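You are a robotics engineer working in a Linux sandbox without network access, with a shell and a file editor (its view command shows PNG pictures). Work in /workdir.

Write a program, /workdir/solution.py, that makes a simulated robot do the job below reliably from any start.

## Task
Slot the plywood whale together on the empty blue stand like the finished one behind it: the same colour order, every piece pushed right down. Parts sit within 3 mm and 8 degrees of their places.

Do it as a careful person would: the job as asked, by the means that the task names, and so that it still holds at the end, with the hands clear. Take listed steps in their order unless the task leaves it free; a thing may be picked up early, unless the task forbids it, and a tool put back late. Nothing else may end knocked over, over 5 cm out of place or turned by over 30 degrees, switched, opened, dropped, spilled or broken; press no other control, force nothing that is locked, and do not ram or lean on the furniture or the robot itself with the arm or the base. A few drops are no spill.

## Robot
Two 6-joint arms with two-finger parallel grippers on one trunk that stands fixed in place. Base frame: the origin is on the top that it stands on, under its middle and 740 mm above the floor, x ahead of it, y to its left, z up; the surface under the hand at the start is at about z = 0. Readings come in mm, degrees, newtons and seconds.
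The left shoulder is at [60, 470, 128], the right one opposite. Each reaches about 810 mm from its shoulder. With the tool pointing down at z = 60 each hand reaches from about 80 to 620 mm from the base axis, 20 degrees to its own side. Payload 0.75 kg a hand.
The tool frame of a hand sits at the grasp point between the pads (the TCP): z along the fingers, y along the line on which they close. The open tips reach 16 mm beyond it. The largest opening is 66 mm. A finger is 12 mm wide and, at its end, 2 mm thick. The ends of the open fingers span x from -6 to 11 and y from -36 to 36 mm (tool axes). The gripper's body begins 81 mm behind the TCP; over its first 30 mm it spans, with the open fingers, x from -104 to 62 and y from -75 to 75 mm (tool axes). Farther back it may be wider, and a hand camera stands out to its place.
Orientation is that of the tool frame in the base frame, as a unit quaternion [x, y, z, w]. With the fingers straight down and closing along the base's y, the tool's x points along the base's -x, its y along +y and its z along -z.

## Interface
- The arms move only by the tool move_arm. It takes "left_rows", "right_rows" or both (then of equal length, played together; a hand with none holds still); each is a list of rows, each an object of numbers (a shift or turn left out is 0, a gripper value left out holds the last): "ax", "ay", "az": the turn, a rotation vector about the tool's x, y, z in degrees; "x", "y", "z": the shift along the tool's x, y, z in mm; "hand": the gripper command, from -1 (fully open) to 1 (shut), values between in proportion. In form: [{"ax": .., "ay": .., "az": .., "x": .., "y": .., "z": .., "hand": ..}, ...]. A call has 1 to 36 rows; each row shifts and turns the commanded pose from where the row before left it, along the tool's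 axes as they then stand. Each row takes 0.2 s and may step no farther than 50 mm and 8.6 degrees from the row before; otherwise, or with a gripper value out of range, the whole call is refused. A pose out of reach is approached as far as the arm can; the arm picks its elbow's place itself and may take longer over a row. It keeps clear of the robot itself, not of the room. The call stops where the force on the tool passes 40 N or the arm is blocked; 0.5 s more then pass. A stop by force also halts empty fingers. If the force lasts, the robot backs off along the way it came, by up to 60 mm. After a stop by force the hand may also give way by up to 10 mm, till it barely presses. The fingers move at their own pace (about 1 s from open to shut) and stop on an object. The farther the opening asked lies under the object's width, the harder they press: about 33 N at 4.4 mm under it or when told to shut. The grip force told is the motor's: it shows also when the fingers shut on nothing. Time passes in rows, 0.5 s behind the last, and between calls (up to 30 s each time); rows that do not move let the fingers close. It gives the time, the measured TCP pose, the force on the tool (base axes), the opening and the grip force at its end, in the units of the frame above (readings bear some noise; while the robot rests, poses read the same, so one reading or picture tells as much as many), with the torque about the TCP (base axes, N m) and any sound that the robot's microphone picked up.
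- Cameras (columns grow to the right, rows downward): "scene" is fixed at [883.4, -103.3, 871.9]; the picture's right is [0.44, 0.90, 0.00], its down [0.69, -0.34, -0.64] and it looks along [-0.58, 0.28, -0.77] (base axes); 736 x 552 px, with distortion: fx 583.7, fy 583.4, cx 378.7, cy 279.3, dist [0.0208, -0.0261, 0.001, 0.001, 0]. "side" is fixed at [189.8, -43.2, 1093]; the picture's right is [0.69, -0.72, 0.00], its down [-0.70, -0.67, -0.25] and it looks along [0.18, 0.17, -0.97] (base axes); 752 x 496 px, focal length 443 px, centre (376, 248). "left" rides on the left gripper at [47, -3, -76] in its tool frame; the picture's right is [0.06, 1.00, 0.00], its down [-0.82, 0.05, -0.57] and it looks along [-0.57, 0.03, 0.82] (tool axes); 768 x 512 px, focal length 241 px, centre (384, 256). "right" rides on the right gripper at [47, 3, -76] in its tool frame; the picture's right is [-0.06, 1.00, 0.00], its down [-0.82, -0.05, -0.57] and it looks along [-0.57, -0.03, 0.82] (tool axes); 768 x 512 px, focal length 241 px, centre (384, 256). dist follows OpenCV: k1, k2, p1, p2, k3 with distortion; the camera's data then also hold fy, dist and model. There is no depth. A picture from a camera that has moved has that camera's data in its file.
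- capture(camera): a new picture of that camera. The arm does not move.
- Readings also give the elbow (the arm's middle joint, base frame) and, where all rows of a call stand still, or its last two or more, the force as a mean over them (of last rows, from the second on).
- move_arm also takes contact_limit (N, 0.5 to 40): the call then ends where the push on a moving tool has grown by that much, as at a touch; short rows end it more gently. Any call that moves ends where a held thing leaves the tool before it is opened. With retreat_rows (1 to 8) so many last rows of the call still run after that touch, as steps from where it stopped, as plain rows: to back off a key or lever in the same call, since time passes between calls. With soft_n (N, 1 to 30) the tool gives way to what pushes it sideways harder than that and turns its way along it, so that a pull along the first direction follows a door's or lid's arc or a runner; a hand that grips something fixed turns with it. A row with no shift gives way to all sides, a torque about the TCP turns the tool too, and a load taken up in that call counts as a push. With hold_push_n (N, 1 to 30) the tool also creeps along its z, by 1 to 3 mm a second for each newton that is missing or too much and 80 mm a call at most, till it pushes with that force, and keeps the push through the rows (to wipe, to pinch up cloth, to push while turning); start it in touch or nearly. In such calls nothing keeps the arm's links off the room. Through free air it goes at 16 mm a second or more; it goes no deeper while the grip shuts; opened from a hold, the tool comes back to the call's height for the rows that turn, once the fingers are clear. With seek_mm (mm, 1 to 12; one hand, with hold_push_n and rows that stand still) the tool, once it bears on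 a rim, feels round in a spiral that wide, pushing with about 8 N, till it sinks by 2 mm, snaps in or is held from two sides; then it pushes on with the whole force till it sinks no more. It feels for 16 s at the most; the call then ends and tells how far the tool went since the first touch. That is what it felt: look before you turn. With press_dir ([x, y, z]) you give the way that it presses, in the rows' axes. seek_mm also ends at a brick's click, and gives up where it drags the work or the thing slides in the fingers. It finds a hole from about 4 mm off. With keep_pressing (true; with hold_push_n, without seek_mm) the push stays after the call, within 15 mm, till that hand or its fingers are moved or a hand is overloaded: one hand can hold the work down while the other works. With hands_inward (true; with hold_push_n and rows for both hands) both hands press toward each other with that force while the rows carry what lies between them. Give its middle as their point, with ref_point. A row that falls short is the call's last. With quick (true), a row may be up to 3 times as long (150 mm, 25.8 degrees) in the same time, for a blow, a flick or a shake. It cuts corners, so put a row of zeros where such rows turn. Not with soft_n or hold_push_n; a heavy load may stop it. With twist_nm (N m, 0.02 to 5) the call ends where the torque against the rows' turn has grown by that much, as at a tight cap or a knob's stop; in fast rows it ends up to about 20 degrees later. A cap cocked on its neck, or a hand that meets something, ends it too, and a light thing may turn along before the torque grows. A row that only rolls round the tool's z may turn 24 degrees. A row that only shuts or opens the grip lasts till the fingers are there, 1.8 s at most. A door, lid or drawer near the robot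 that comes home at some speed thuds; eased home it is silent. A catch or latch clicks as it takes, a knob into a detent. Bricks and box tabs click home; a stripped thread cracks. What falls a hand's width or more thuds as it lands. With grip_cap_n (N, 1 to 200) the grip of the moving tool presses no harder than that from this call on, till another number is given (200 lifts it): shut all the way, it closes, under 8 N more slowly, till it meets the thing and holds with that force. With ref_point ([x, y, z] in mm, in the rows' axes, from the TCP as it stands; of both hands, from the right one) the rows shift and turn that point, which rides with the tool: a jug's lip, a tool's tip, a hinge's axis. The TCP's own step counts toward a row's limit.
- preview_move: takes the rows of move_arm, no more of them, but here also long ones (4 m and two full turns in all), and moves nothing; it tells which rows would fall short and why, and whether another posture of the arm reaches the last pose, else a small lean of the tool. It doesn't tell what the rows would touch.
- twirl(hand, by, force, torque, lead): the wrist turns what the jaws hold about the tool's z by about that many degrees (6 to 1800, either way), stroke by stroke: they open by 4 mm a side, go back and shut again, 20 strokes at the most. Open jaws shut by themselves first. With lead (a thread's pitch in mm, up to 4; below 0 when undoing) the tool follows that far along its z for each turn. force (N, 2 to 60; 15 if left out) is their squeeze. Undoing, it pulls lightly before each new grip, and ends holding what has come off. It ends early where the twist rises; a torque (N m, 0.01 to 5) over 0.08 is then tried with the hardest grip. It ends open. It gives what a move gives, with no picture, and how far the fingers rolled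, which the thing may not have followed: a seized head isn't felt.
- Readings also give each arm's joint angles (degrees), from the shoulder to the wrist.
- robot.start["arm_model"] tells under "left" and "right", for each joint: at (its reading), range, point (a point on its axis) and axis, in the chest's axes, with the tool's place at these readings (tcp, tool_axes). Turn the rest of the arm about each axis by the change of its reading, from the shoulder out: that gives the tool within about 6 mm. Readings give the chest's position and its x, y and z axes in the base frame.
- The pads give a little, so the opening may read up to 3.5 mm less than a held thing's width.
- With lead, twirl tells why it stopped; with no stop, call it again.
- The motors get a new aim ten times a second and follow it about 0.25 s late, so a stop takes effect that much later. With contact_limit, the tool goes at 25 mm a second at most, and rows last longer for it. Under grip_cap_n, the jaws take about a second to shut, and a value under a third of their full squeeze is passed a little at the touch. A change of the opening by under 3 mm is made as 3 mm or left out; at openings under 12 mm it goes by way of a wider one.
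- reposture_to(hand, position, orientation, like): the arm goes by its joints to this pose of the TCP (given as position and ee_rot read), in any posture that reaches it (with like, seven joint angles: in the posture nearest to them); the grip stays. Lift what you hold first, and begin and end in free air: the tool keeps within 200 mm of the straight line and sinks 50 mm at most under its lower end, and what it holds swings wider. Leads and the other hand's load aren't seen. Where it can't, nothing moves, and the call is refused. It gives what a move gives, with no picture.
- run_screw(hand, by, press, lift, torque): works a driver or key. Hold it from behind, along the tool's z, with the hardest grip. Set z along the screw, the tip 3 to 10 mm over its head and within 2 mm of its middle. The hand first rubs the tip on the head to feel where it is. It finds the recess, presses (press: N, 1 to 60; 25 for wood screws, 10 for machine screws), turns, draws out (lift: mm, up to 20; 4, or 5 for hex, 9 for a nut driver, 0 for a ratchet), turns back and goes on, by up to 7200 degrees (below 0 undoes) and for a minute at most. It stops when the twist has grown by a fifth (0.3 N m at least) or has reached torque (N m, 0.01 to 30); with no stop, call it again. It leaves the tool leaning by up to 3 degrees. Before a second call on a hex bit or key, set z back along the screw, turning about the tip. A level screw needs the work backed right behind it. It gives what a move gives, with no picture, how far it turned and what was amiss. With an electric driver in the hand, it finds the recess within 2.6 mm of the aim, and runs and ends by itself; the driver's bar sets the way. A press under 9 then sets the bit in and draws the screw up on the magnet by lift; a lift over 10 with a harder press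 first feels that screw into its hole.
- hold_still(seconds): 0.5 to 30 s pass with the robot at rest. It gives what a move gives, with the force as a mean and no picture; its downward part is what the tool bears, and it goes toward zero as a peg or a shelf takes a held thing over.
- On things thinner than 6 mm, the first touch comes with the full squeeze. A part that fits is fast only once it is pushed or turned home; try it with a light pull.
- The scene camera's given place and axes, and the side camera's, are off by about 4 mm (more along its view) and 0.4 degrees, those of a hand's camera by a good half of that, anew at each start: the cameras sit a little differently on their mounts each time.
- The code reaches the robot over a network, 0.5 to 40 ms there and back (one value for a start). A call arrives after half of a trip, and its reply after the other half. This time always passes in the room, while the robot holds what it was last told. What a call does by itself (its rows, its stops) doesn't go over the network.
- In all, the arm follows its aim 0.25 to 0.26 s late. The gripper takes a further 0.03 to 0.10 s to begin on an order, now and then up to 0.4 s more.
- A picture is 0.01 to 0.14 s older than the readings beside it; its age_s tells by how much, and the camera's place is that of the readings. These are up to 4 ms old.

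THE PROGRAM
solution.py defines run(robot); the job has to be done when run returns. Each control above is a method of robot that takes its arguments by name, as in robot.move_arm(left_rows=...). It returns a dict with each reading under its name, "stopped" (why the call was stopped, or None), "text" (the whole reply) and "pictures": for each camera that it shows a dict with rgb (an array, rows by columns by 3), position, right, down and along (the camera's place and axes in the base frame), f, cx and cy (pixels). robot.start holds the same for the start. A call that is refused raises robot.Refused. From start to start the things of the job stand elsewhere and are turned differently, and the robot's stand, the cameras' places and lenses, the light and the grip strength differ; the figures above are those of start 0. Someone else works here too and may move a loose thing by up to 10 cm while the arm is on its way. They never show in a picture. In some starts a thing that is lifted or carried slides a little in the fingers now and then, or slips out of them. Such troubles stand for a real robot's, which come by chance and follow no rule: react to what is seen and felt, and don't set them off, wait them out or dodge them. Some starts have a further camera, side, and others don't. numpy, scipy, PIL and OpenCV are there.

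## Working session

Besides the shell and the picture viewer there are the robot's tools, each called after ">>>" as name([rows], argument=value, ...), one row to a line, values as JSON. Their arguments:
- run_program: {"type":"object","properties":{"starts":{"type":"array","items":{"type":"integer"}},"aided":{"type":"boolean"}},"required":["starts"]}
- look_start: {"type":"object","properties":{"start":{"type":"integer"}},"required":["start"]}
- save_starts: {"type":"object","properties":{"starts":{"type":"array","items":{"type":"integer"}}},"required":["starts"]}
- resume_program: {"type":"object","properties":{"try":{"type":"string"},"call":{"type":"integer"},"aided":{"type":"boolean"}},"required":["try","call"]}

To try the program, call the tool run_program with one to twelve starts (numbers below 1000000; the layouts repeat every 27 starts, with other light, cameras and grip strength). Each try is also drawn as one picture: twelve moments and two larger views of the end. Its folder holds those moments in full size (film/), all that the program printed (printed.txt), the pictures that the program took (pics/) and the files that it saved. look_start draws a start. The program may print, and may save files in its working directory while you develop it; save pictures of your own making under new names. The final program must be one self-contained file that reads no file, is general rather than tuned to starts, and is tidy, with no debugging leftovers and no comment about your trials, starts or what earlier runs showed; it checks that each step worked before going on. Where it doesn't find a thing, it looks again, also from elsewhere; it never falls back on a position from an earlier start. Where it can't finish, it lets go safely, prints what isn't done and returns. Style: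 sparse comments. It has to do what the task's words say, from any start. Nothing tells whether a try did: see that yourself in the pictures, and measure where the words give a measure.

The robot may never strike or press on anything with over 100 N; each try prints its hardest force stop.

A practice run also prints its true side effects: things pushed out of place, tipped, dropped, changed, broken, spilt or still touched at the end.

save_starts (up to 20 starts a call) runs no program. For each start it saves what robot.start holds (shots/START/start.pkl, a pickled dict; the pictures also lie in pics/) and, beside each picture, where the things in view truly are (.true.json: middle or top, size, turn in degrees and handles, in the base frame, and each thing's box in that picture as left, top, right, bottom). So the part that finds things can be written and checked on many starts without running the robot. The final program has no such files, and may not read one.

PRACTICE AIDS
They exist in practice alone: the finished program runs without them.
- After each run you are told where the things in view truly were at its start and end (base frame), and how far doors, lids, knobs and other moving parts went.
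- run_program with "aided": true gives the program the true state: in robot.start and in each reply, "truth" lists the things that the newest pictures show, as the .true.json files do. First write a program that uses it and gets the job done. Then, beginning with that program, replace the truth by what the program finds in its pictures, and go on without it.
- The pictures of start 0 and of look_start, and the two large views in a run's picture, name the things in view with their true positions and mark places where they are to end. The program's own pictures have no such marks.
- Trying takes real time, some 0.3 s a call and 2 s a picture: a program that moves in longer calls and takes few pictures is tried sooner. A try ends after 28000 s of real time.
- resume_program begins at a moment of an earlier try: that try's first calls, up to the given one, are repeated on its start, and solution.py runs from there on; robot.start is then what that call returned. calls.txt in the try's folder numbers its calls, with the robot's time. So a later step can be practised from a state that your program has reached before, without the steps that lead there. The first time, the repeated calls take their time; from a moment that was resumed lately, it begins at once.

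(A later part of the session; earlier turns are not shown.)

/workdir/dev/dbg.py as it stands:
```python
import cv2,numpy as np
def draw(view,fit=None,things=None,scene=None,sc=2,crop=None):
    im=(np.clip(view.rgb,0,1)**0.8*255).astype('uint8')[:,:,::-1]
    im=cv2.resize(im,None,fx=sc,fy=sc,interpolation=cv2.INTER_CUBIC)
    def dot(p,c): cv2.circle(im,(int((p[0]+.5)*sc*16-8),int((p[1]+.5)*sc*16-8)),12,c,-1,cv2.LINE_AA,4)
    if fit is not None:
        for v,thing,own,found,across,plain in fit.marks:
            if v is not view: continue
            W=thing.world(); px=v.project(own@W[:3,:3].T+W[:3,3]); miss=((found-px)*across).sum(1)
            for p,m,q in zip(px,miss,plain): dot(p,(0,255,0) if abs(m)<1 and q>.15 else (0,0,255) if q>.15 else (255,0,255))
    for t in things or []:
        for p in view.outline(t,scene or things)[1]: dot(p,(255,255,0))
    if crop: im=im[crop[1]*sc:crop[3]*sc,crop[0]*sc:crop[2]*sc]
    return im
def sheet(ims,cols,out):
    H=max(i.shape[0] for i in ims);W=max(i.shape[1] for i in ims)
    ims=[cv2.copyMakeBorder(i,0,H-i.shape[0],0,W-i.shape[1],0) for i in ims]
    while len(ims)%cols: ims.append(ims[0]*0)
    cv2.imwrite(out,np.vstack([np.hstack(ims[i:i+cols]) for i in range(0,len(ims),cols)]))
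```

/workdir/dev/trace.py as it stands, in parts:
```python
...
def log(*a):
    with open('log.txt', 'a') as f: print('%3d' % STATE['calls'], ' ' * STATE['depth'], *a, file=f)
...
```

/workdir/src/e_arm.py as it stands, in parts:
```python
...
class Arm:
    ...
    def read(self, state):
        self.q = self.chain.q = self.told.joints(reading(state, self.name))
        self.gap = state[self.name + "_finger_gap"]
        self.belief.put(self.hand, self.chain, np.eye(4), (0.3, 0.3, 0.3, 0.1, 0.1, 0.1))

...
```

```bash
cd /workdir; cat src/f_table.py src/g_plan.py src/h_job.py
```

```text
# ---------------------------------------------------------------- the things on the table

ON_TABLE = np.array([1, 1, 0, 0, 0, 0.4])
IN_GROOVE = (1.0, 0.3, 0.2, 1.0, 0.7, 0.6)
IN_HAND = (1.5, 0.2, 1.5, 0.6, 3.0, 0.6)
IN_SLOT = (0.3, 0.3, 0.3, 0.8, 0.8, 1.0)
IN_STAND = (0.4, 0.2, 0.2, 1.2, 0.15, 0.2)


class Part(Thing):
    """A piece of the whale: where it may sit on its host, how far it sinks to get there, how it can be held."""

    def __init__(self, name, shape, colour, host, seats, sink, grasps):
        super().__init__(name, shape=shape, colour=colour)
        self.host, self.seats, self.sink, self.grasps = host, seats, sink, grasps

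    def offset(self):
        """How it lies against the nearest of its seats."""
        moves = [to_vec(inv(self.host.world() @ seat) @ self.world()) for seat in self.seats]
        return min(moves, key=lambda move: abs(move[3:]).max())


# ---------------------------------------------------------------- planning

OPEN, LOOSE, WIDE = 22.0, 14.0, 66.0
BACK_OFF = shift(z=-36)


def grasp_at(spot, tilt):
    """The tool's frame on a plate: pads at the spot, leaning by tilt, the camera on the side of x."""
    return shift(spot[0], 0, spot[1]) @ turn("y", 180 + tilt) @ turn("z", 180) @ shift(*-PAD)


def piece_grasps(shape):
    """(cost, tool frame) for pinching a piece by its faces near the top."""
    spots, grasps = shape.inner_points(1.0, 3), []
    for tilt, off_middle in itertools.product(range(-30, 91, 10), (1, 0)):
        s, c = np.sin(np.radians(tilt)), np.cos(np.radians(tilt))
        pad = spots[:, None] + np.array([(8, -4.5), (8, 4.5), (0, -6), (0, 6), (-11, 0)]) @ [[-s, -c], [c, -s]]
        depth, side = shape.outside(pad), pad[:, :4, 0] * np.sign(tilt + 1)
        cost = ((depth[:, :4] + 1).clip(0).sum(1) + 0.3 * abs(depth[:, 4] - 2) + 0.1 * abs(spots[:, 0]) - 0.12 * spots[:, 1]
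                + 3 * off_middle * (8 - side.min(1)).clip(0))
        spot = spots[cost.argmin()]
        price = ((tilt - 35) / 30) ** 2 + abs(spot[0]) / 15
        grasps += [(price, turn("z", flip) @ grasp_at(spot, tilt)) for flip in (0, 180)]
    return grasps


def body_grasps():
    """(cost, tool frame) for pinching the body by a tooth between two slots."""
    grasps = []
    for (x, *_, near), (beyond, _, far, _) in zip(SLOTS[:6], SLOTS[1:7]):
        spot = (x + beyond) / 2, (near + far) / 2 - 12
        for tilt, flip in itertools.product(range(-60, 61, 10), (0, 180)):
            price = ((tilt - 10) / 25) ** 2 + ((spot[0] - 5) / 35) ** 2
            grasps.append((price, shift(spot[0]) @ turn("z", flip) @ grasp_at((0, spot[1]), tilt)))
    return grasps


def strain(arm, poses, gap, room, least):
    """A cost for going through the poses with fingers this wide; inf where it can't."""
    q = arm.chain.joints(np.array(poses))
    slack = joint_room(q).min()
    if slack < 1.5:
        return np.inf
    clear = room.clearance(*arm.chain.balls(q, hand_balls(gap)), far=8).min()
    return np.inf if clear < least else (max(0, 16 - slack) / 8) ** 2 + ((8 - clear) / 4) ** 2


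def hands_apart(one, other):
    """The least gap between the hands of a handover, given their frames on the part."""
    a = hand_balls(OPEN)
    return (cdist(apply(one, a[:, :3]), apply(other, a[:, :3])) - a[:, 3] - a[:, 3:]).min()


def meeting_place(giver, held, taker, wanted, room, rng):
    """A pose of the part in the air at which both arms can hold it; None if there is none."""
    count = 3000
    T = np.tile(np.eye(4), (count, 1, 1))
    lean = rng.normal(0, (0, 25, 18), (count, 3)) + rng.uniform(-180, 180, (count, 1)) * [1, 0, 0]
    T[:, :3, :3] = Rotation.from_euler("ZYX", lean, degrees=True).as_matrix()
    T[:, :3, 3] = rng.uniform((130, -90, 250), (400, 90, 380), (count, 3)) - T[:, :3, :3] @ held[:3, 3]
    q = [arm.chain.joints(T @ grasp @ move) for arm, grasp in ((giver, held), (taker, wanted)) for move in (np.eye(4), BACK_OFF)]
    slack = np.min([joint_room(each) for each in q], axis=0)
    cost = -np.minimum(slack, 25) + 0.15 * np.linalg.norm(lean[:, 1:], axis=1) + 0.03 * (abs(q[0][:, 3:]) + abs(q[2][:, 3:])).sum(1)
    for k in [k for k in np.argsort(cost) if slack[k] > 4][:25]:
        one, other = giver.balls(q[0][k], PALM), taker.balls(q[2][k], PALM)
        links = len(one) - len(PALM)
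        gaps = cdist(one[:, :3], other[:, :3]) - one[:, 3:] - other[:, 3]
        if min(gaps[:links].min(), gaps[:, :links].min()) > 25 and min(room.clearance(b[:, :3], b[:, 3]) for b in (one, other)) > 45:
            return T[k]
    return None


def viewpoints(arm, point, rng, count, distances, heights):
    """Joints and camera frames from which the arm's camera has the point in front of its fingers."""
    around = np.c_[rng.uniform(-180, 180, count), 90 + rng.uniform(*heights, count), 180 + rng.normal(0, 25, count)]
    T = np.tile(np.eye(4), (count, 1, 1))
    T[:, :3, :3] = Rotation.from_euler("ZYZ", around, degrees=True).as_matrix()
    T[:, :3, 3] = point - T[:, :3, 2] * rng.uniform(*distances, (count, 1))
    T[:, :3, :3] = T[:, :3, :3] @ spin(1, rng.uniform(4, 34, count))
    T = T @ shift(*-arm.camera.pose[:3, 3])
    q = arm.chain.joints(T)
    good = joint_room(q) > 3
    return q[good], T[good] @ arm.camera.pose


# ---------------------------------------------------------------- the job

PARKED = np.array([5, -35, 115, 0, 80, 0.0])
EFFORT = np.array([1, 1, 1, 0.5, 0.5, 0.35])


class Job:
    def __init__(self, robot):
        self.robot, self.belief, self.rng = robot, Belief(), np.random.default_rng(0)
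        self.arms = [Arm(name, robot, self.belief) for name in ("left", "right")]
        self.fixtures = fixtures([arm.told for arm in self.arms])
        self.cameras = {arm.name: arm.camera for arm in self.arms}
        self.balance = {}
        for name, picture in robot.start["pictures"].items():
            self.balance[name] = table_balance(picture["rgb"])
            if name not in self.cameras:
                self.cameras[name] = Thing(name, pose=camera_pose(picture))
                self.belief.loosen(self.cameras[name], (4, 4, 7, 0.4, 0.4, 0.4))
        self.stand = Thing("stand", shape=STAND, colour="blue")
        self.body = Part("body", BODY, "teal", self.stand, [shift(z=SEAT)], 24 - SEAT, body_grasps())
        self.pieces = []
        for shape, slot, depth, name, colour in zip(PIECES, SLOTS, DEPTHS, ["spout", *RIB_COLOURS, "tail"], ["white", *RIB_COLOURS, "teal"]):
            seats = [shift(slot[0], 0, slot[1] - depth) @ turn("z", yaw) for yaw in (90, -90)]
            self.pieces.append(Part(name, shape, colour, self.body, seats, max(slot[2:]) - slot[1] + depth, piece_grasps(shape)))
        self.scene = []

    def other(self, arm):
        return self.arms[arm is self.arms[0]]

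    def robot_balls(self):
        return np.vstack([self.fixtures] + [arm.balls(hand=hand_balls(max(arm.gap, PLY))) for arm in self.arms])

    def room(self, arm=None, but=None):
        """What is in an arm's way; without an arm, what is in the way of both."""
        things = [t for t in self.scene if t is not but and not any(t.rides_on(each.hand) for each in self.arms)]
        return Room(things, self.fixtures if arm is None else np.vstack([self.fixtures, self.other(arm).balls()]))

    # moving

    def go(self, arm, q, margin=22):
        """Travels through free air; parks the other arm if it is in the way."""
        for _ in range(2):
            room = self.room(arm)
            if room.clearance(*arm.chain.balls(q, arm.bulk())) > 1:
                way = find_way(arm.chain, arm.bulk(), room, arm.q, q, margin, self.rng)
                if way is not None:
                    return arm.travel(way)
            if q is not PARKED:
                self.park(self.other(arm))
            margin *= 0.6
        raise Stuck(f"no way for the {arm.name} arm")

    def park(self, arm):
        if abs(arm.q - PARKED).max() > 5:
            self.go(arm, PARKED)

    # looking

    def capture(self, name):
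        picture = self.robot.capture(camera=name)["pictures"][name]
        return View(picture, self.cameras[name], self.robot_balls(), self.balance[name])

    def look(self, *arms):
        """Corrects the belief by new pictures, leaving out the things that aren't where they were."""
        views = [self.capture(arm.name) for arm in arms]
        seen = [t for t in self.scene if t.colour not in ("", "wood")]
        coarse = [v for v in views if self.belief.spread(v.camera, self.stand)[3:].max() > 0.7]
        memory = self.belief.remember()
        fit = Fit(self.belief, views, seen, self.scene, coarse)
        missing = [t for t in seen if fit.support(t)[0] < 0.3 and fit.support(t)[1] > 0]
        if missing:
            self.belief.recall(memory)
            fit = Fit(self.belief, views, [t for t in seen if t not in missing] or seen, self.scene, coarse)
        return fit

    def calibrate(self, arm):
        """Looks at the things from the postures in which the hand's true place is least known."""
        if arm.gap < WIDE - 5:
            arm.grip(WIDE)
        room, hand = self.room(arm), arm.bulk()
        targets = [self.stand, self.body, *self.pieces[1:7:2], *self.pieces[2:7:2]]
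        poses = np.vstack([viewpoints(arm, apply(t.world(), t.shape.middle), self.rng, 150, (190, 280), (35, 80))[0] for t in targets])
        poses = self.rng.permutation(poses)[:120]
        poses = poses[room.clearance(*arm.chain.balls(poses, hand)) > 50]
        k = self.belief.span(arm.chain)
        for count in range(6):
            doubt = np.array([np.trace(J @ self.belief.cov[k, k] @ J.T) for J in map(arm.chain.jacobian, poses)])
            effort = np.linalg.norm((poses - arm.q) * EFFORT, axis=1)
            self.go(arm, poses[np.argmax(np.log(doubt) - effort / (60 if count == 0 else 250))], 40)
            self.look(arm)

    def watch(self, arm, part, poses):
        """Brings the free arm to where its camera best sees the part at these poses."""
        holder = self.other(arm)
        postures = holder.chain.joints(np.array(poses) @ inv(part.pose))
        bodies = [holder.balls(q) for q in postures]
        foot = np.mean([T[:3, 3] for T in poses], axis=0) + [0, 0, 15]
        q, cameras = viewpoints(arm, foot, self.rng, 4000, (150, 300), (15, 65))
        rays = foot - cameras[:, :3, 3]
        cost = (np.linalg.norm(rays, axis=1) / 100 - 2.5 * abs(unit(rays) @ poses[0][:3, 1])
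                + np.linalg.norm((q - arm.q) * EFFORT, axis=1) / 150)
        room, hand = Room(self.room().things, np.vstack([self.fixtures, *bodies])), hand_balls(WIDE)
        order = np.argsort(cost)[:400]
        order = order[room.clearance(*arm.chain.balls(q[order], hand), far=30) > 24][:25]
        if not len(order):
            raise Stuck(f"no view of the {part.name}")
        others = [t for t in self.scene if t is not part]
        for k in order:
            for T, posture in zip(poses, postures):
                balls = np.vstack([self.fixtures, holder.balls(posture, hand_balls(PLY)), arm.balls(q[k], hand)])
                eye = Eye(self.robot.start["pictures"][arm.name], Thing("eye", pose=cameras[k]), balls)
                ghost = Thing("ghost", pose=T, shape=part.shape)
                own, _, across, _ = eye.outline(ghost, others + [ghost])
                J = eye.slopes(ghost, own, across)[1]
                cov = np.linalg.inv(J.T @ J / 4 + np.diag(1 / np.square([4, 1, 4, 1, 5, 1])))
                cost[k] += 5 * np.sqrt(cov.diagonal() @ [1, 0, 1, 0, 1, 0]) / len(poses)
        if arm.gap < WIDE - 5:
            arm.grip(WIDE)
        self.go(arm, q[order[cost[order].argmin()]])

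    # deciding who holds a part, and how

    def plan(self, part):
        """The cheapest steps (arm, grasp, where it takes over) that bring the part to a seat, and that seat."""
        room, here = self.room(but=part), part.world()
        states = [(arm, price, grasp) for arm in self.arms for price, grasp in part.grasps]
        holder = next((arm for arm in self.arms if arm.load is part), None)
        if holder is None:
            starts = [(strain(arm, [here @ g, here @ g @ BACK_OFF, shift(z=60) @ here @ g], OPEN, room, 2.5) + price / 2, arm, g)
                      for arm, price, g in states]
        else:
            starts = [(0, holder, inv(part.pose))]
        ends = []
        for arm, price, g in states + ([] if holder is None else [(holder, 0, starts[0][2])]):
            for seat in part.seats:
                T = part.host.world() @ seat @ g
                cost = strain(arm, [T, T @ BACK_OFF, shift(z=part.sink + 22) @ T], LOOSE, room, 1.5) + price
                if np.isfinite(cost):
                    ends.append((cost, arm, g, seat))
        routes = [(first + last + 8 * (a is not b), a, g, b, h, seat) for first, a, g in starts if np.isfinite(first)
                  for last, b, h, seat in ends if a is not b or g is h]
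        for _, a, g, b, h, seat in sorted(routes, key=lambda route: route[0])[:1500]:
            if a is b:
                return [(a, g, None)], seat
            if hands_apart(g, h) > 6:
                place = meeting_place(a, g, b, h, room, self.rng)
                if place is not None:
                    return [(a, g, None), (b, h, place)], seat
        raise Stuck(f"the {part.name} is out of reach")

    # handling

    def take(self, arm, part, grasp):
        """From just in front of the part: moves in and shuts."""
        arm.line(part.world() @ grasp @ shift(z=-12))
        arm.line(part.world() @ grasp, 4)
        arm.settle(part.world() @ grasp, 1.2)
        pose = inv(arm.pose()) @ part.world()
        arm.grip(0)
        if not 2 < arm.gap < PLY + 2:
            raise Stuck(f"the {part.name} isn't in the fingers")
        self.belief.put(part, arm.hand, flush(pose), IN_HAND, shift(*apply(grasp, PAD)))
        arm.load = part

    def pick(self, arm, part, grasp):
        if abs(arm.gap - OPEN) > 3:
            arm.grip(OPEN)
        self.go(arm, arm.chain.joints(part.world() @ grasp @ BACK_OFF))
        self.look(arm)
        holder = part.parent
        self.take(arm, part, grasp)
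        arm.line(shift(z=24) @ arm.pose(), 5, free=False)
        arm.line(shift(z=30) @ arm.pose(), 12)
        self.belief.loosen(holder, ON_TABLE)

    def hand_over(self, part, taker, grasp, place):
        giver = self.other(taker)
        self.go(giver, giver.chain.joints(place @ inv(part.pose)))
        self.watch(taker, part, [part.world()])
        self.loosen_grip(giver)
        self.look(taker)
        taker.grip(OPEN)
        self.go(taker, taker.chain.joints(part.world() @ grasp @ BACK_OFF), 15)
        self.look(taker)
        self.take(taker, part, grasp)
        giver.load = None
        giver.grip(OPEN)
        giver.line(giver.pose() @ BACK_OFF, 8)

    def loosen_grip(self, arm):
        self.belief.loosen(arm.load, IN_HAND, inv(arm.load.pose) @ shift(*PAD))

    def insert(self, arm, part, seat):
        def above(height):
            return part.host.world() @ shift(z=height) @ seat

        def hand(height):
            return above(height) @ inv(part.pose)

        watcher = self.other(arm)
        self.go(arm, arm.chain.joints(hand(part.sink + 20)))
        self.watch(watcher, part, [above(part.sink + 10), above(0)])
        self.loosen_grip(arm)
        self.look(watcher, arm)
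        for height in (12, 7, 3):
            arm.line(hand(part.sink + height), 4)
        self.look(watcher, arm)
        arm.settle(hand(part.sink + 1), 0.7, part.pose[:3, 3])
        for height in (part.sink - 8, part.sink / 2 - 8, -2, -7):
            arm.line(hand(height), 4, free=False)
            self.loosen_grip(arm)
            self.belief.loosen(self.stand, ON_TABLE / 2)
            self.belief.loosen(self.body, IN_STAND)
            self.look(watcher)
        arm.grip(LOOSE)
        arm.load = None
        self.belief.put(part, part.host, seat, np.array(IN_STAND if part is self.body else IN_SLOT) + [0, 0, 3, 0, 0, 0])
        arm.line(arm.pose() @ BACK_OFF, 8)
        self.look(watcher, arm)

    def fit(self, part):
        steps, seat = self.plan(part)
        self.pick(steps[0][0], part, steps[0][1])
        for arm, grasp, place in steps[1:]:
            self.hand_over(part, arm, grasp, place)
        self.insert(steps[-1][0], part, seat)


def flush(pose):
    """A plate's pose in the hand once the pads lie flat on it."""
    normal = pose[:3, 1] * np.sign(pose[1, 1])
    pose = shift(*PAD) @ from_vec(np.r_[0, 0, 0, np.degrees(np.cross(normal, [0, 1, 0]))]) @ shift(*-PAD) @ pose
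    return shift(y=-pose[1, 3]) @ pose
```

```bash
cd /workdir; cat dev/trace.py dev/exp4.py dev/base.py dev/mock.py dev/s1.py dev/m.py; ls runs/009_start3/pics | wc -l; ls runs/009_start3/pics/*.png | xargs -n1 basename | tr '\n' ' '; echo; ls runs/009_start3/ov | tr '\n' ' '; head -30 runs/009_start3/calls.txt | cut -c1-150
```

```text
# ---- practice only: logging, overlays, recording
import pickle, time, os, functools, traceback
np.set_printoptions(precision=2, suppress=True, linewidth=220)
LOG = []
T0 = time.time()
STATE = {'n': 0, 'depth': 0, 'calls': 0, 'job': None}
def log(*a):
    with open('log.txt', 'a') as f: print('%3d' % STATE['calls'], ' ' * STATE['depth'], *a, file=f)
class Recorder:
    def __init__(s, robot): s.robot = robot; s.start = robot.start; s.Refused = robot.Refused
    def __getattr__(s, name):
        def call(**k):
            STATE['calls'] += 1
            r = getattr(s.robot, name)(**k)
            LOG.append((name, k, {a: b for a, b in r.items() if a != 'pictures'}, {c: {a: b for a, b in p.items() if a != 'rgb'} for c, p in r.get('pictures', {}).items()}))
            if name == 'move_arm':
                STATE['last'] = r
                if r['stopped'] or any(w in r['text'] for w in ('short', 'ound', 'thud', 'click', 'clear')): log('TEXT', r['stopped'], r['text'][:400].replace('\n', ' | '))
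            return r
        return call
def overlay(view, fit, name, sc=1.5):
    im = cv2.resize((np.clip(view.rgb, 0, 1) ** 0.8 * 255).astype('uint8')[:, :, ::-1], None, fx=sc, fy=sc, interpolation=cv2.INTER_CUBIC)
    for v, thing, own, found, across, plain, _ in fit.marks:
        if v is view:
            px = view.slopes(thing, own, across)[0]; miss = ((found - px) * across).sum(1)
            for p, m, q in zip(px, miss, plain):
                cv2.circle(im, (int((p[0] + .5) * sc * 16 - 8), int((p[1] + .5) * sc * 16 - 8)), 10, (0, 255, 0) if abs(m) < 1.2 and q > .15 else (0, 0, 255) if q > .15 else (255, 0, 255), -1, cv2.LINE_AA, 4)
    os.makedirs('ov', exist_ok=True); cv2.imwrite(f'ov/{name}.jpg', im, [cv2.IMWRITE_JPEG_QUALITY, 88])
def nm(a):
    if isinstance(a, (Thing, Arm)): return a.name
    if isinstance(a, (int, float, str, np.floating)): return str(a if isinstance(a, str) else round(float(a), 1))
    return '.'
def traced(cls, name, after=None, head=True):
    f = getattr(cls, name)
    @functools.wraps(f)
    def g(self, *a, **k):
        if head: log(name, *[nm(x) for x in a if nm(x) != '.'])
        STATE['depth'] += 1; t = time.process_time()
        try:
            r = f(self, *a, **k)
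            if after: after(self, r, time.process_time() - t, *a, **k)
            return r
        except Stuck as e:
            if not getattr(e, 'told', 0): log('STUCK', e); e.told = 1
            raise
        finally: STATE['depth'] -= 1
    setattr(cls, name, g)
def after_follow(arm, r, t, path, free=True):
    d = arm.pose()[:3, 3] - arm.chain.tool(path[-1])[:3, 3]; s = STATE['last']
    log('>', arm.name[0], len(path), 'free' if free else 'push', 'miss', d.round(1), (arm.q - path[-1]), 'gap', arm.gap, 'F', np.round(s[arm.name + '_ft_force']), 'q', arm.q.round().astype(int))
SHOTS = []
def after_look(job, fit, t, *arms):
    if fit is None: return
    views = list(dict.fromkeys(m[0] for m in fit.marks))
    for k, v in enumerate(views):
        overlay(v, fit, '%03d_%s' % (STATE['calls'], v.camera.name))
    things = list(dict.fromkeys(m[1] for m in fit.marks))
    log('look', *[v.camera.name[0] for v in views], '%.1fs' % t, 'chi %.0f' % fit.surprise, ' '.join('%s %.2f/%d' % (x.name[:3], *fit.support(x)) for x in things))
    for p in [job.body] + job.pieces:
        if p in job.scene and p.host in job.scene and np.linalg.norm(p.offset()[:2]) < 20 and p is STATE.get('part'):
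            log('    ', p.name, 'off', p.offset(), 'sd', job.belief.spread(p, p.host), 'in', p.parent.name, to_vec(p.pose) if p.parent is not p.host else '')
    SHOTS.append((STATE['calls'], [v.camera.name for v in views], {c: x.world() for c, x in job.cameras.items()}, {x.name: x.world() for x in job.scene}, {a.name: (a.q, a.gap, a.pose()) for a in job.arms}, nm(STATE.get('part'))))
def tilt_of(g): return '%.0f@%.0f,%.0f' % (np.degrees(np.arctan2(g[2, 0] * -1, -g[2, 2])), *apply(g, PAD)[[0, 2]])
def after_plan(job, r, t, part):
    STATE['part'] = part; log('%.1fs' % t, [(a.name, tilt_of(g), None if p is None else to_vec(p).round()) for a, g, p in r[0]])
def install():
    traced(Arm, 'follow', after_follow, False); traced(Arm, 'grip', lambda a, r, t, g: log('gap', a.gap, STATE['last'][a.name + '_grasp_force']))
    traced(Job, 'look', after_look, False); traced(Job, 'plan', after_plan)
    for n in TRACE:
        if hasattr(Job, n): traced(Job, n)
TRACE = ['calibrate', 'watch', 'take', 'pick', 'hand_over', 'insert', 'park', 'survey', 'press', 'recover', 'check', 'let_go', 'search']
def from_truth(job, truth, noise=0.0):
    rng = np.random.default_rng(1); B = job.belief; T = {}
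    names = {'spout': 0, 'red': 1, 'orange': 2, 'yellow': 3, 'green': 4, 'blue whale rib': 5, 'purple': 6, 'tail': 7}
    holders = []
    for t in truth:
        n = t['name']; P = on_table(*t['centre'][:2], t['yaw'])
        if 'stand' in n: B.put(job.stand, None, P, ON_TABLE * 2); job.scene.append(job.stand)
        elif 'rail' in n or 'block' in n:
            x = Thing(n.split()[1], shape=RAIL if 'rail' in n else BLOCK, colour='wood'); B.put(x, None, P, ON_TABLE * 2); job.scene.append(x); holders.append(x)
        elif 'model' in n: job.scene.append(Thing('model', None, P, Shape(rounded_box(290, 100, 10), 188, False)))
    for t in truth:
        n = t['name']; P = on_table(*t['centre'][:2], t['yaw'])
        part = job.body if 'body' in n else next((job.pieces[i] for k, i in names.items() if k in n), None)
        if part is None: continue
        P = P @ (shift(-16, 0, 8) if part is job.body else turn('z', -90) @ shift(z=8))
        h = min(holders, key=lambda x: np.linalg.norm(x.pose[:2, 3] - P[:2, 3]))
        B.put(part, h, inv(h.pose) @ P, IN_GROOVE); job.scene.append(part)
def finish(job):
    pickle.dump((LOG, SHOTS, {k: v for k, v in job.robot.start.items() if k != 'pictures'}, job.balance), open('rec.pkl', 'wb'))
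    for a in job.arms: log(a.name, 'base', to_vec(a.chain.parent.pose), 'off', a.chain.offsets, 'cam', a.camera.pose[:3, 3], 'fr', a.friction)
    print('real %.0f cpu %.0f calls %d' % (time.time() - T0, time.process_time(), STATE['calls']))


def show(job, arm, part):
    other = job.other(arm)
    other.grip(WIDE)
    room = job.room()
    for k, (dist, yaw) in enumerate(((135, 0), (135, 20), (150, -20))):
        best = None
        for _ in range(1500):
            P = shift(*job.rng.uniform((150, -100, 230), (400, 100, 330))) @ turn('z', job.rng.uniform(-180, 180)) @ turn('x', job.rng.uniform(-50, 50)) @ turn('y', job.rng.uniform(-40, 40))
            side = job.rng.choice([-1, 1])
            C = P @ shift(*(part.shape.middle * [0, 0, 0.8 if part is not job.body else 0.3])) @ turn('z', yaw) @ turn('x', 90 * side) @ turn('z', job.rng.uniform(-180, 180)) @ shift(z=-dist * (1.3 if part is job.body else 1)) @ turn('y', 14) @ shift(*-other.camera.pose[:3, 3])
            qa, qb = arm.chain.joints(P @ inv(part.pose)), other.chain.joints(C)
            if min(joint_room(qa), joint_room(qb)) < 4: continue
            a, b = arm.balls(qa), other.balls(qb)
            if (cdist(a[:, :3], b[:, :3]) - a[:, 3:] - b[:, 3]).min() < 18 or min(room.clearance(x[:, :3], x[:, 3]) for x in (a, b)) < 30: continue
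            cost = np.linalg.norm((qa - arm.q) * EFFORT) + np.linalg.norm((qb - other.q) * EFFORT) + 300 * C[2, 2]
            if best is None or cost < best[0]: best = cost, qa, qb
        if best is None: continue
        job.go(arm, best[1]); job.go(other, best[2], 15); log('SHOW', part.name); job.loosen_grip(arm); job.look(other)
        if k == 1 and part is not job.pieces[0] and part is not job.pieces[7]: break

def run(robot):
    install(); job = Job(Recorder(robot))
    try:
        from_truth(job, robot.start['truth'])
        for arm in job.arms: job.park(arm)
        for arm in job.arms: job.calibrate(arm); job.park(arm)
        for part in [job.body] + job.pieces[6::-1] + job.pieces[7:]:
            steps, seat = job.plan(part)
            job.pick(steps[0][0], part, steps[0][1])
            show(job, steps[0][0], part)
            for arm, grasp, place in steps[1:]: job.hand_over(part, arm, grasp, place)
            job.insert(steps[-1][0], part, seat)
        for arm in job.arms: job.park(arm)
    except Stuck as e: print('stuck', e)
    except Exception: traceback.print_exc()
    finally: finish(job)
import sys,pickle,time,glob,os,re; sys.path.insert(0,'/workdir/dev'); import tab
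exec(''.join(open(f).read() for f in sorted(glob.glob('/workdir/src/[a-h]_*.py')))); exec(open('/workdir/dev/trace.py').read())
from PIL import Image
from dbg import sheet
class Rec:
    def __init__(s,run):
        s.dir=f'/workdir/runs/{run}'; s.log,s.shots,s.start,s.balance=pickle.load(open(s.dir+'/rec.pkl','rb'))[:4]; s.text=open(s.dir+'/log.txt').read()
    def picture(s,call,cam):
        for c in range(call,call-4,-1):
            if cam in s.log[c-1][3]:
                p=dict(s.log[c-1][3][cam]); p['rgb']=np.array(Image.open(f'{s.dir}/pics/{c:03d}_{cam}.png').convert('RGB')); return p
    def shot(s,call): return next(x for x in s.shots if x[0]==call)
    def view(s,call,cam):
        _,cams,C,W,A,part=s.shot(call)
        balls=np.vstack([np.c_[apply(T,hand_balls(max(g,6))[:,:3]),hand_balls(max(g,6))[:,3]] for q,g,T in A.values()])
        return View(s.picture(call,cam),Thing(cam,pose=C[cam]),balls,s.balance[cam]),W
    def shows(s): return [(int(a)+1,b) for a,b in re.findall(r'(\d+) +SHOW (\w+)',s.text)]
def rect(v,T,x0,x1,z0,z1,sc,y=0,flat=False,grid=10):
    X,Z=np.meshgrid(np.arange(x0,x1,1/sc)+.5/sc,np.arange(z1,z0,-1/sc)-.5/sc)
    px=v.project(apply(T,np.stack([X,Z,X*0+y] if flat else [X,X*0+y,Z],-1)))[0]
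    im=(np.clip(sample(v.rgb,px),0,1)**.7*255).astype('uint8')[:,:,::-1].copy(); o=im.copy()
    for x in range(int(np.ceil(x0/grid))*grid,x1,grid): cv2.line(o,(int((x-x0)*sc),0),(int((x-x0)*sc),9999),(0,0,0),1); cv2.putText(im,str(x),(int((x-x0)*sc)+2,12),0,.4,(0,0,255))
    for z in range(int(np.ceil(z0/grid))*grid,z1,grid): cv2.line(o,(0,int((z1-z)*sc)),(9999,int((z1-z)*sc)),(0,0,0),1); cv2.putText(im,str(z),(2,int((z1-z)*sc)-2),0,.4,(0,0,255))
    return cv2.addWeighted(im,.75,o,.25,0)
# kinematic dry run with still pictures
import sys,pickle,os,time
sys.path.insert(0,'/workdir/dev'); import tab
os.chdir('/workdir'); exec(open('solution.py').read())
class Mock:
    class Refused(Exception): pass
    def __init__(s,n):
        s.start=pickle.load(open(f'shots/{n}/start.pkl','rb')); s.start['truth']=list(tab.truth(n).values()); s.r=dict(s.start); s.calls=0; s.rows=0; s.pics=0
    def move_arm(s,**k):
        s.r=dict(s.r); s.calls+=1
        for h in ('left','right'):
            T=frame(s.r[h+'_position'],Rotation.from_quat(s.r[h+'_ee_rot']).as_matrix()); rows=k.get(h+'_rows') or []; assert len(rows)<=36
            for r in rows:
                v=np.array([r.get(a,0) for a in ('x','y','z','ax','ay','az')],float); assert np.linalg.norm(v[:3])<=50 and np.linalg.norm(v[3:])<=8.6,v
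                T=T@from_vec(v); s.rows+=1
                if 'hand' in r: s.r[h+'_finger_gap']=max(33*(1-r['hand']),4.5)
            s.r[h+'_position']=T[:3,3]; s.r[h+'_ee_rot']=Rotation.from_matrix(T[:3,:3]).as_quat()
        return s.r
    def capture(s,camera): s.pics+=1; return {'pictures':{camera:s.start['pictures'][camera]}}
if '--blind' in sys.argv: Job.look=lambda s,*a: None
m=Mock(int(sys.argv[1])); os.makedirs('/tmp/m'+sys.argv[1],exist_ok=True); os.chdir('/tmp/m'+sys.argv[1]); open('log.txt','w'); t=time.time(); run(m); print('calls',m.calls,'rows',m.rows,'pics',m.pics,'time',time.time()-t)
exec(open('dev/base.py').read())
ims=[]
for run in ('009_start3','009_start17'):
    R=Rec(run)
    done=set()
    for call,name in R.shows():
        if name not in ('spout','tail','purple','red') or (name in done and name in ('purple','red')) or (name in ('purple','red') and run.endswith('17')): continue
        done.add(name); cam=R.shot(call)[1][0]; v,W=R.view(call,cam); T=W[name]; y=3*np.sign(inv(T)@v.camera.pose)[1,3]
        im=rect(v,T,-50,50,-10,80,5,y); cv2.putText(im,f'{run[-2:]} {call}',(30,30),0,.6,(255,0,0),2); ims.append(im)
sheet(ims[:12],4,'dev/a.png')
import sys,cv2,numpy as np,os,glob
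# m.py run cols scale [crop] prefixes...
run=sys.argv[1]; cols=int(sys.argv[2]); sc=float(sys.argv[3]); fs=sys.argv[4:]; crop=None
ims=[]
for a in fs:
    if ',' in a: crop=list(map(int,a.split(','))); continue
    for f in sorted(glob.glob(f'runs/{run}/ov/{a}*.jpg') if not a.startswith('p') else glob.glob(f'runs/{run}/pics/{a[1:]}*.png')):
        im=cv2.imread(f); k=1 if a.startswith('p') else 1.5
        if crop: im=im[int(crop[1]*k):int(crop[3]*k),int(crop[0]*k):int(crop[2]*k)]
        im=cv2.resize(im,None,fx=sc/k,fy=sc/k,interpolation=cv2.INTER_CUBIC if sc>k else cv2.INTER_AREA)
        cv2.putText(im,os.path.basename(f)[:-4],(4,16),0,0.55,(0,0,255),2); ims.append(im)
H=max(i.shape[0] for i in ims);W=max(i.shape[1] for i in ims)
ims=[cv2.copyMakeBorder(i,0,H-i.shape[0],0,W-i.shape[1],0) for i in ims]
while len(ims)%cols: ims.append(ims[0]*0)
cv2.imwrite('dev/a.png',np.vstack([np.hstack(ims[i:i+cols]) for i in range(0,len(ims),cols)]))
278
000_left.png 000_right.png 000_scene.png 000_side.png 006_left.png 011_left.png 013_left.png 015_left.png 017_left.png 019_left.png 025_right.png 028_right.png 030_right.png 032_right.png 034_right.png 036_right.png 042_left.png 059_right.png 063_right.png 069_right.png 070_left.png 074_right.png 075_left.png 083_right.png 086_right.png 088_right.png 090_right.png 094_right.png 095_left.png 100_right.png 114_left.png 118_left.png 123_left.png 128_left.png 140_right.png 141_left.png 146_right.png 147_left.png 154_right.png 156_right.png 159_right.png 161_right.png 164_right.png 165_left.png 168_left.png 179_right.png 182_right.png 188_right.png 189_left.png 193_right.png 194_left.png 198_right.png 200_right.png 202_right.png 204_right.png 207_right.png 208_left.png 213_right.png 224_left.png 227_left.png 232_left.png 233_right.png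 237_left.png 238_right.png 246_left.png 248_left.png 250_left.png 252_left.png 255_left.png 256_right.png 259_left.png 272_right.png 275_right.png 280_right.png 281_left.png 285_right.png 286_left.png 293_right.png 295_right.png 297_right.png 299_right.png 302_right.png 303_left.png 307_left.png 320_right.png 323_right.png 327_right.png 328_left.png 333_right.png 334_left.png 339_right.png 341_right.png 343_right.png 345_right.png 348_right.png 349_left.png 354_right.png 367_left.png 371_left.png 376_left.png 377_right.png 381_left.png 382_right.png 386_left.png 389_left.png 391_left.png 393_left.png 396_left.png 397_right.png 401_left.png 411_right.png 414_right.png 417_right.png 423_right.png 424_left.png 428_right.png 429_left.png 433_right.png 435_right.png 437_right.png 439_right.png 442_right.png 443_left.png 446_right.png 458_left.png 462_left.png 466_left.png 470_left.png 473_left.png 486_right.png 487_left.png 491_right.png 492_left.png 495_right.png 497_right.png 499_right.png 501_right.png 504_right.png 505_left.png 
004_left.jpg 007_left.jpg 009_left.jpg 011_left.jpg 013_left.jpg 015_left.jpg 019_right.jpg 021_right.jpg 023_right.jpg 025_right.jpg 027_right.jpg 029_right.jpg 033_left.jpg 046_right.jpg 049_right.jpg 054_left.jpg 054_right.jpg 059_left.jpg 059_right.jpg 066_right.jpg 068_right.jpg 070_right.jpg 072_right.jpg 076_left.jpg 076_right.jpg 080_right.jpg 091_left.jpg 094_left.jpg 098_left.jpg 102_left.jpg 114_left.jpg 114_right.jpg 119_left.jpg 119_right.jpg 126_right.jpg 128_right.jpg 130_right.jpg 132_right.jpg 136_left.jpg 136_right.jpg 139_left.jpg 148_right.jpg 151_right.jpg 157_left.jpg 157_right.jpg 162_left.jpg 162_right.jpg 165_right.jpg 167_right.jpg 169_right.jpg 171_right.jpg 175_left.jpg 175_right.jpg 189_left.jpg 192_left.jpg 197_left.jpg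 197_right.jpg 202_left.jpg 202_right.jpg 209_left.jpg 211_left.jpg 213_left.jpg 215_left.jpg 219_left.jpg 219_right.jpg 222_left.jpg 233_right.jpg 236_right.jpg 241_left.jpg 241_right.jpg 246_left.jpg 246_right.jpg 253_right.jpg 255_right.jpg 257_right.jpg 259_right.jpg 263_left.jpg 263_right.jpg 266_left.jpg 278_right.jpg 281_right.jpg 286_left.jpg 286_right.jpg 291_left.jpg 291_right.jpg 296_right.jpg 298_right.jpg 300_right.jpg 302_right.jpg 306_left.jpg 306_right.jpg 310_right.jpg 323_left.jpg 326_left.jpg 332_left.jpg 332_right.jpg 337_left.jpg 337_right.jpg 341_left.jpg 343_left.jpg 345_left.jpg 347_left.jpg 351_left.jpg 351_right.jpg 355_left.jpg 364_right.jpg 367_right.jpg 370_right.jpg 376_left.jpg 376_right.jpg 381_left.jpg 381_right.jpg 385_right.jpg 387_right.jpg 389_right.jpg 391_right.jpg 395_left.jpg 398_right.jpg 409_left.jpg 413_left.jpg 416_left.jpg 420_left.jpg 423_left.jpg 436_left.jpg 436_right.jpg 441_left.jpg 441_right.jpg 444_right.jpg 446_right.jpg 448_right.jpg 450_right.jpg 454_left.jpg 454_right.jpg 1 5.4 s move_arm
2 9.9 s move_arm
3 15.7 s move_arm
4 15.7 s capture
5 23.8 s move_arm
6 30.1 s move_arm
7 30.1 s capture
8 31.3 s move_arm
9 31.3 s capture
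10 32.6 s move_arm
11 32.6 s capture
12 33.6 s move_arm
13 33.7 s capture
14 34.9 s move_arm
15 34.9 s capture
16 42.9 s move_arm
17 45.8 s move_arm
18 50.4 s move_arm
19 50.4 s capture
20 56.2 s move_arm
21 56.2 s capture
22 57.5 s move_arm
23 57.5 s capture
24 58.6 s move_arm
25 58.6 s capture
26 59.7 s move_arm
27 59.7 s capture
28 60.9 s move_arm
29 60.9 s capture
30 68.2 s move_arm
```

```bash
cd /workdir; python3 - <<'E'
import re
s=open('dev/base.py').read()
s=s.replace("""p['rgb']=np.array(Image.open(f'{s.dir}/pics/{c:03d}_{cam}.png').convert('RGB')); return p""","""p['rgb']=np.array(Image.open(s.files[c]).convert('RGB')); return p""")
s=s.replace("s.text=open(s.dir+'/log.txt').read()","""s.text=open(s.dir+'/log.txt').read()
        fs=[f for f in sorted(glob.glob(s.dir+'/pics/*.png'),key=lambda f:int(os.path.basename(f).split('_')[0])) if '/000_' not in f]; cs=[i+1 for i,x in enumerate(s.log) if x[3]]; s.files=dict(zip(cs,fs))""")
open('dev/base.py','w').write(s)
E
timeout 120 python3 dev/s1.py
```

```text
(no output)
```

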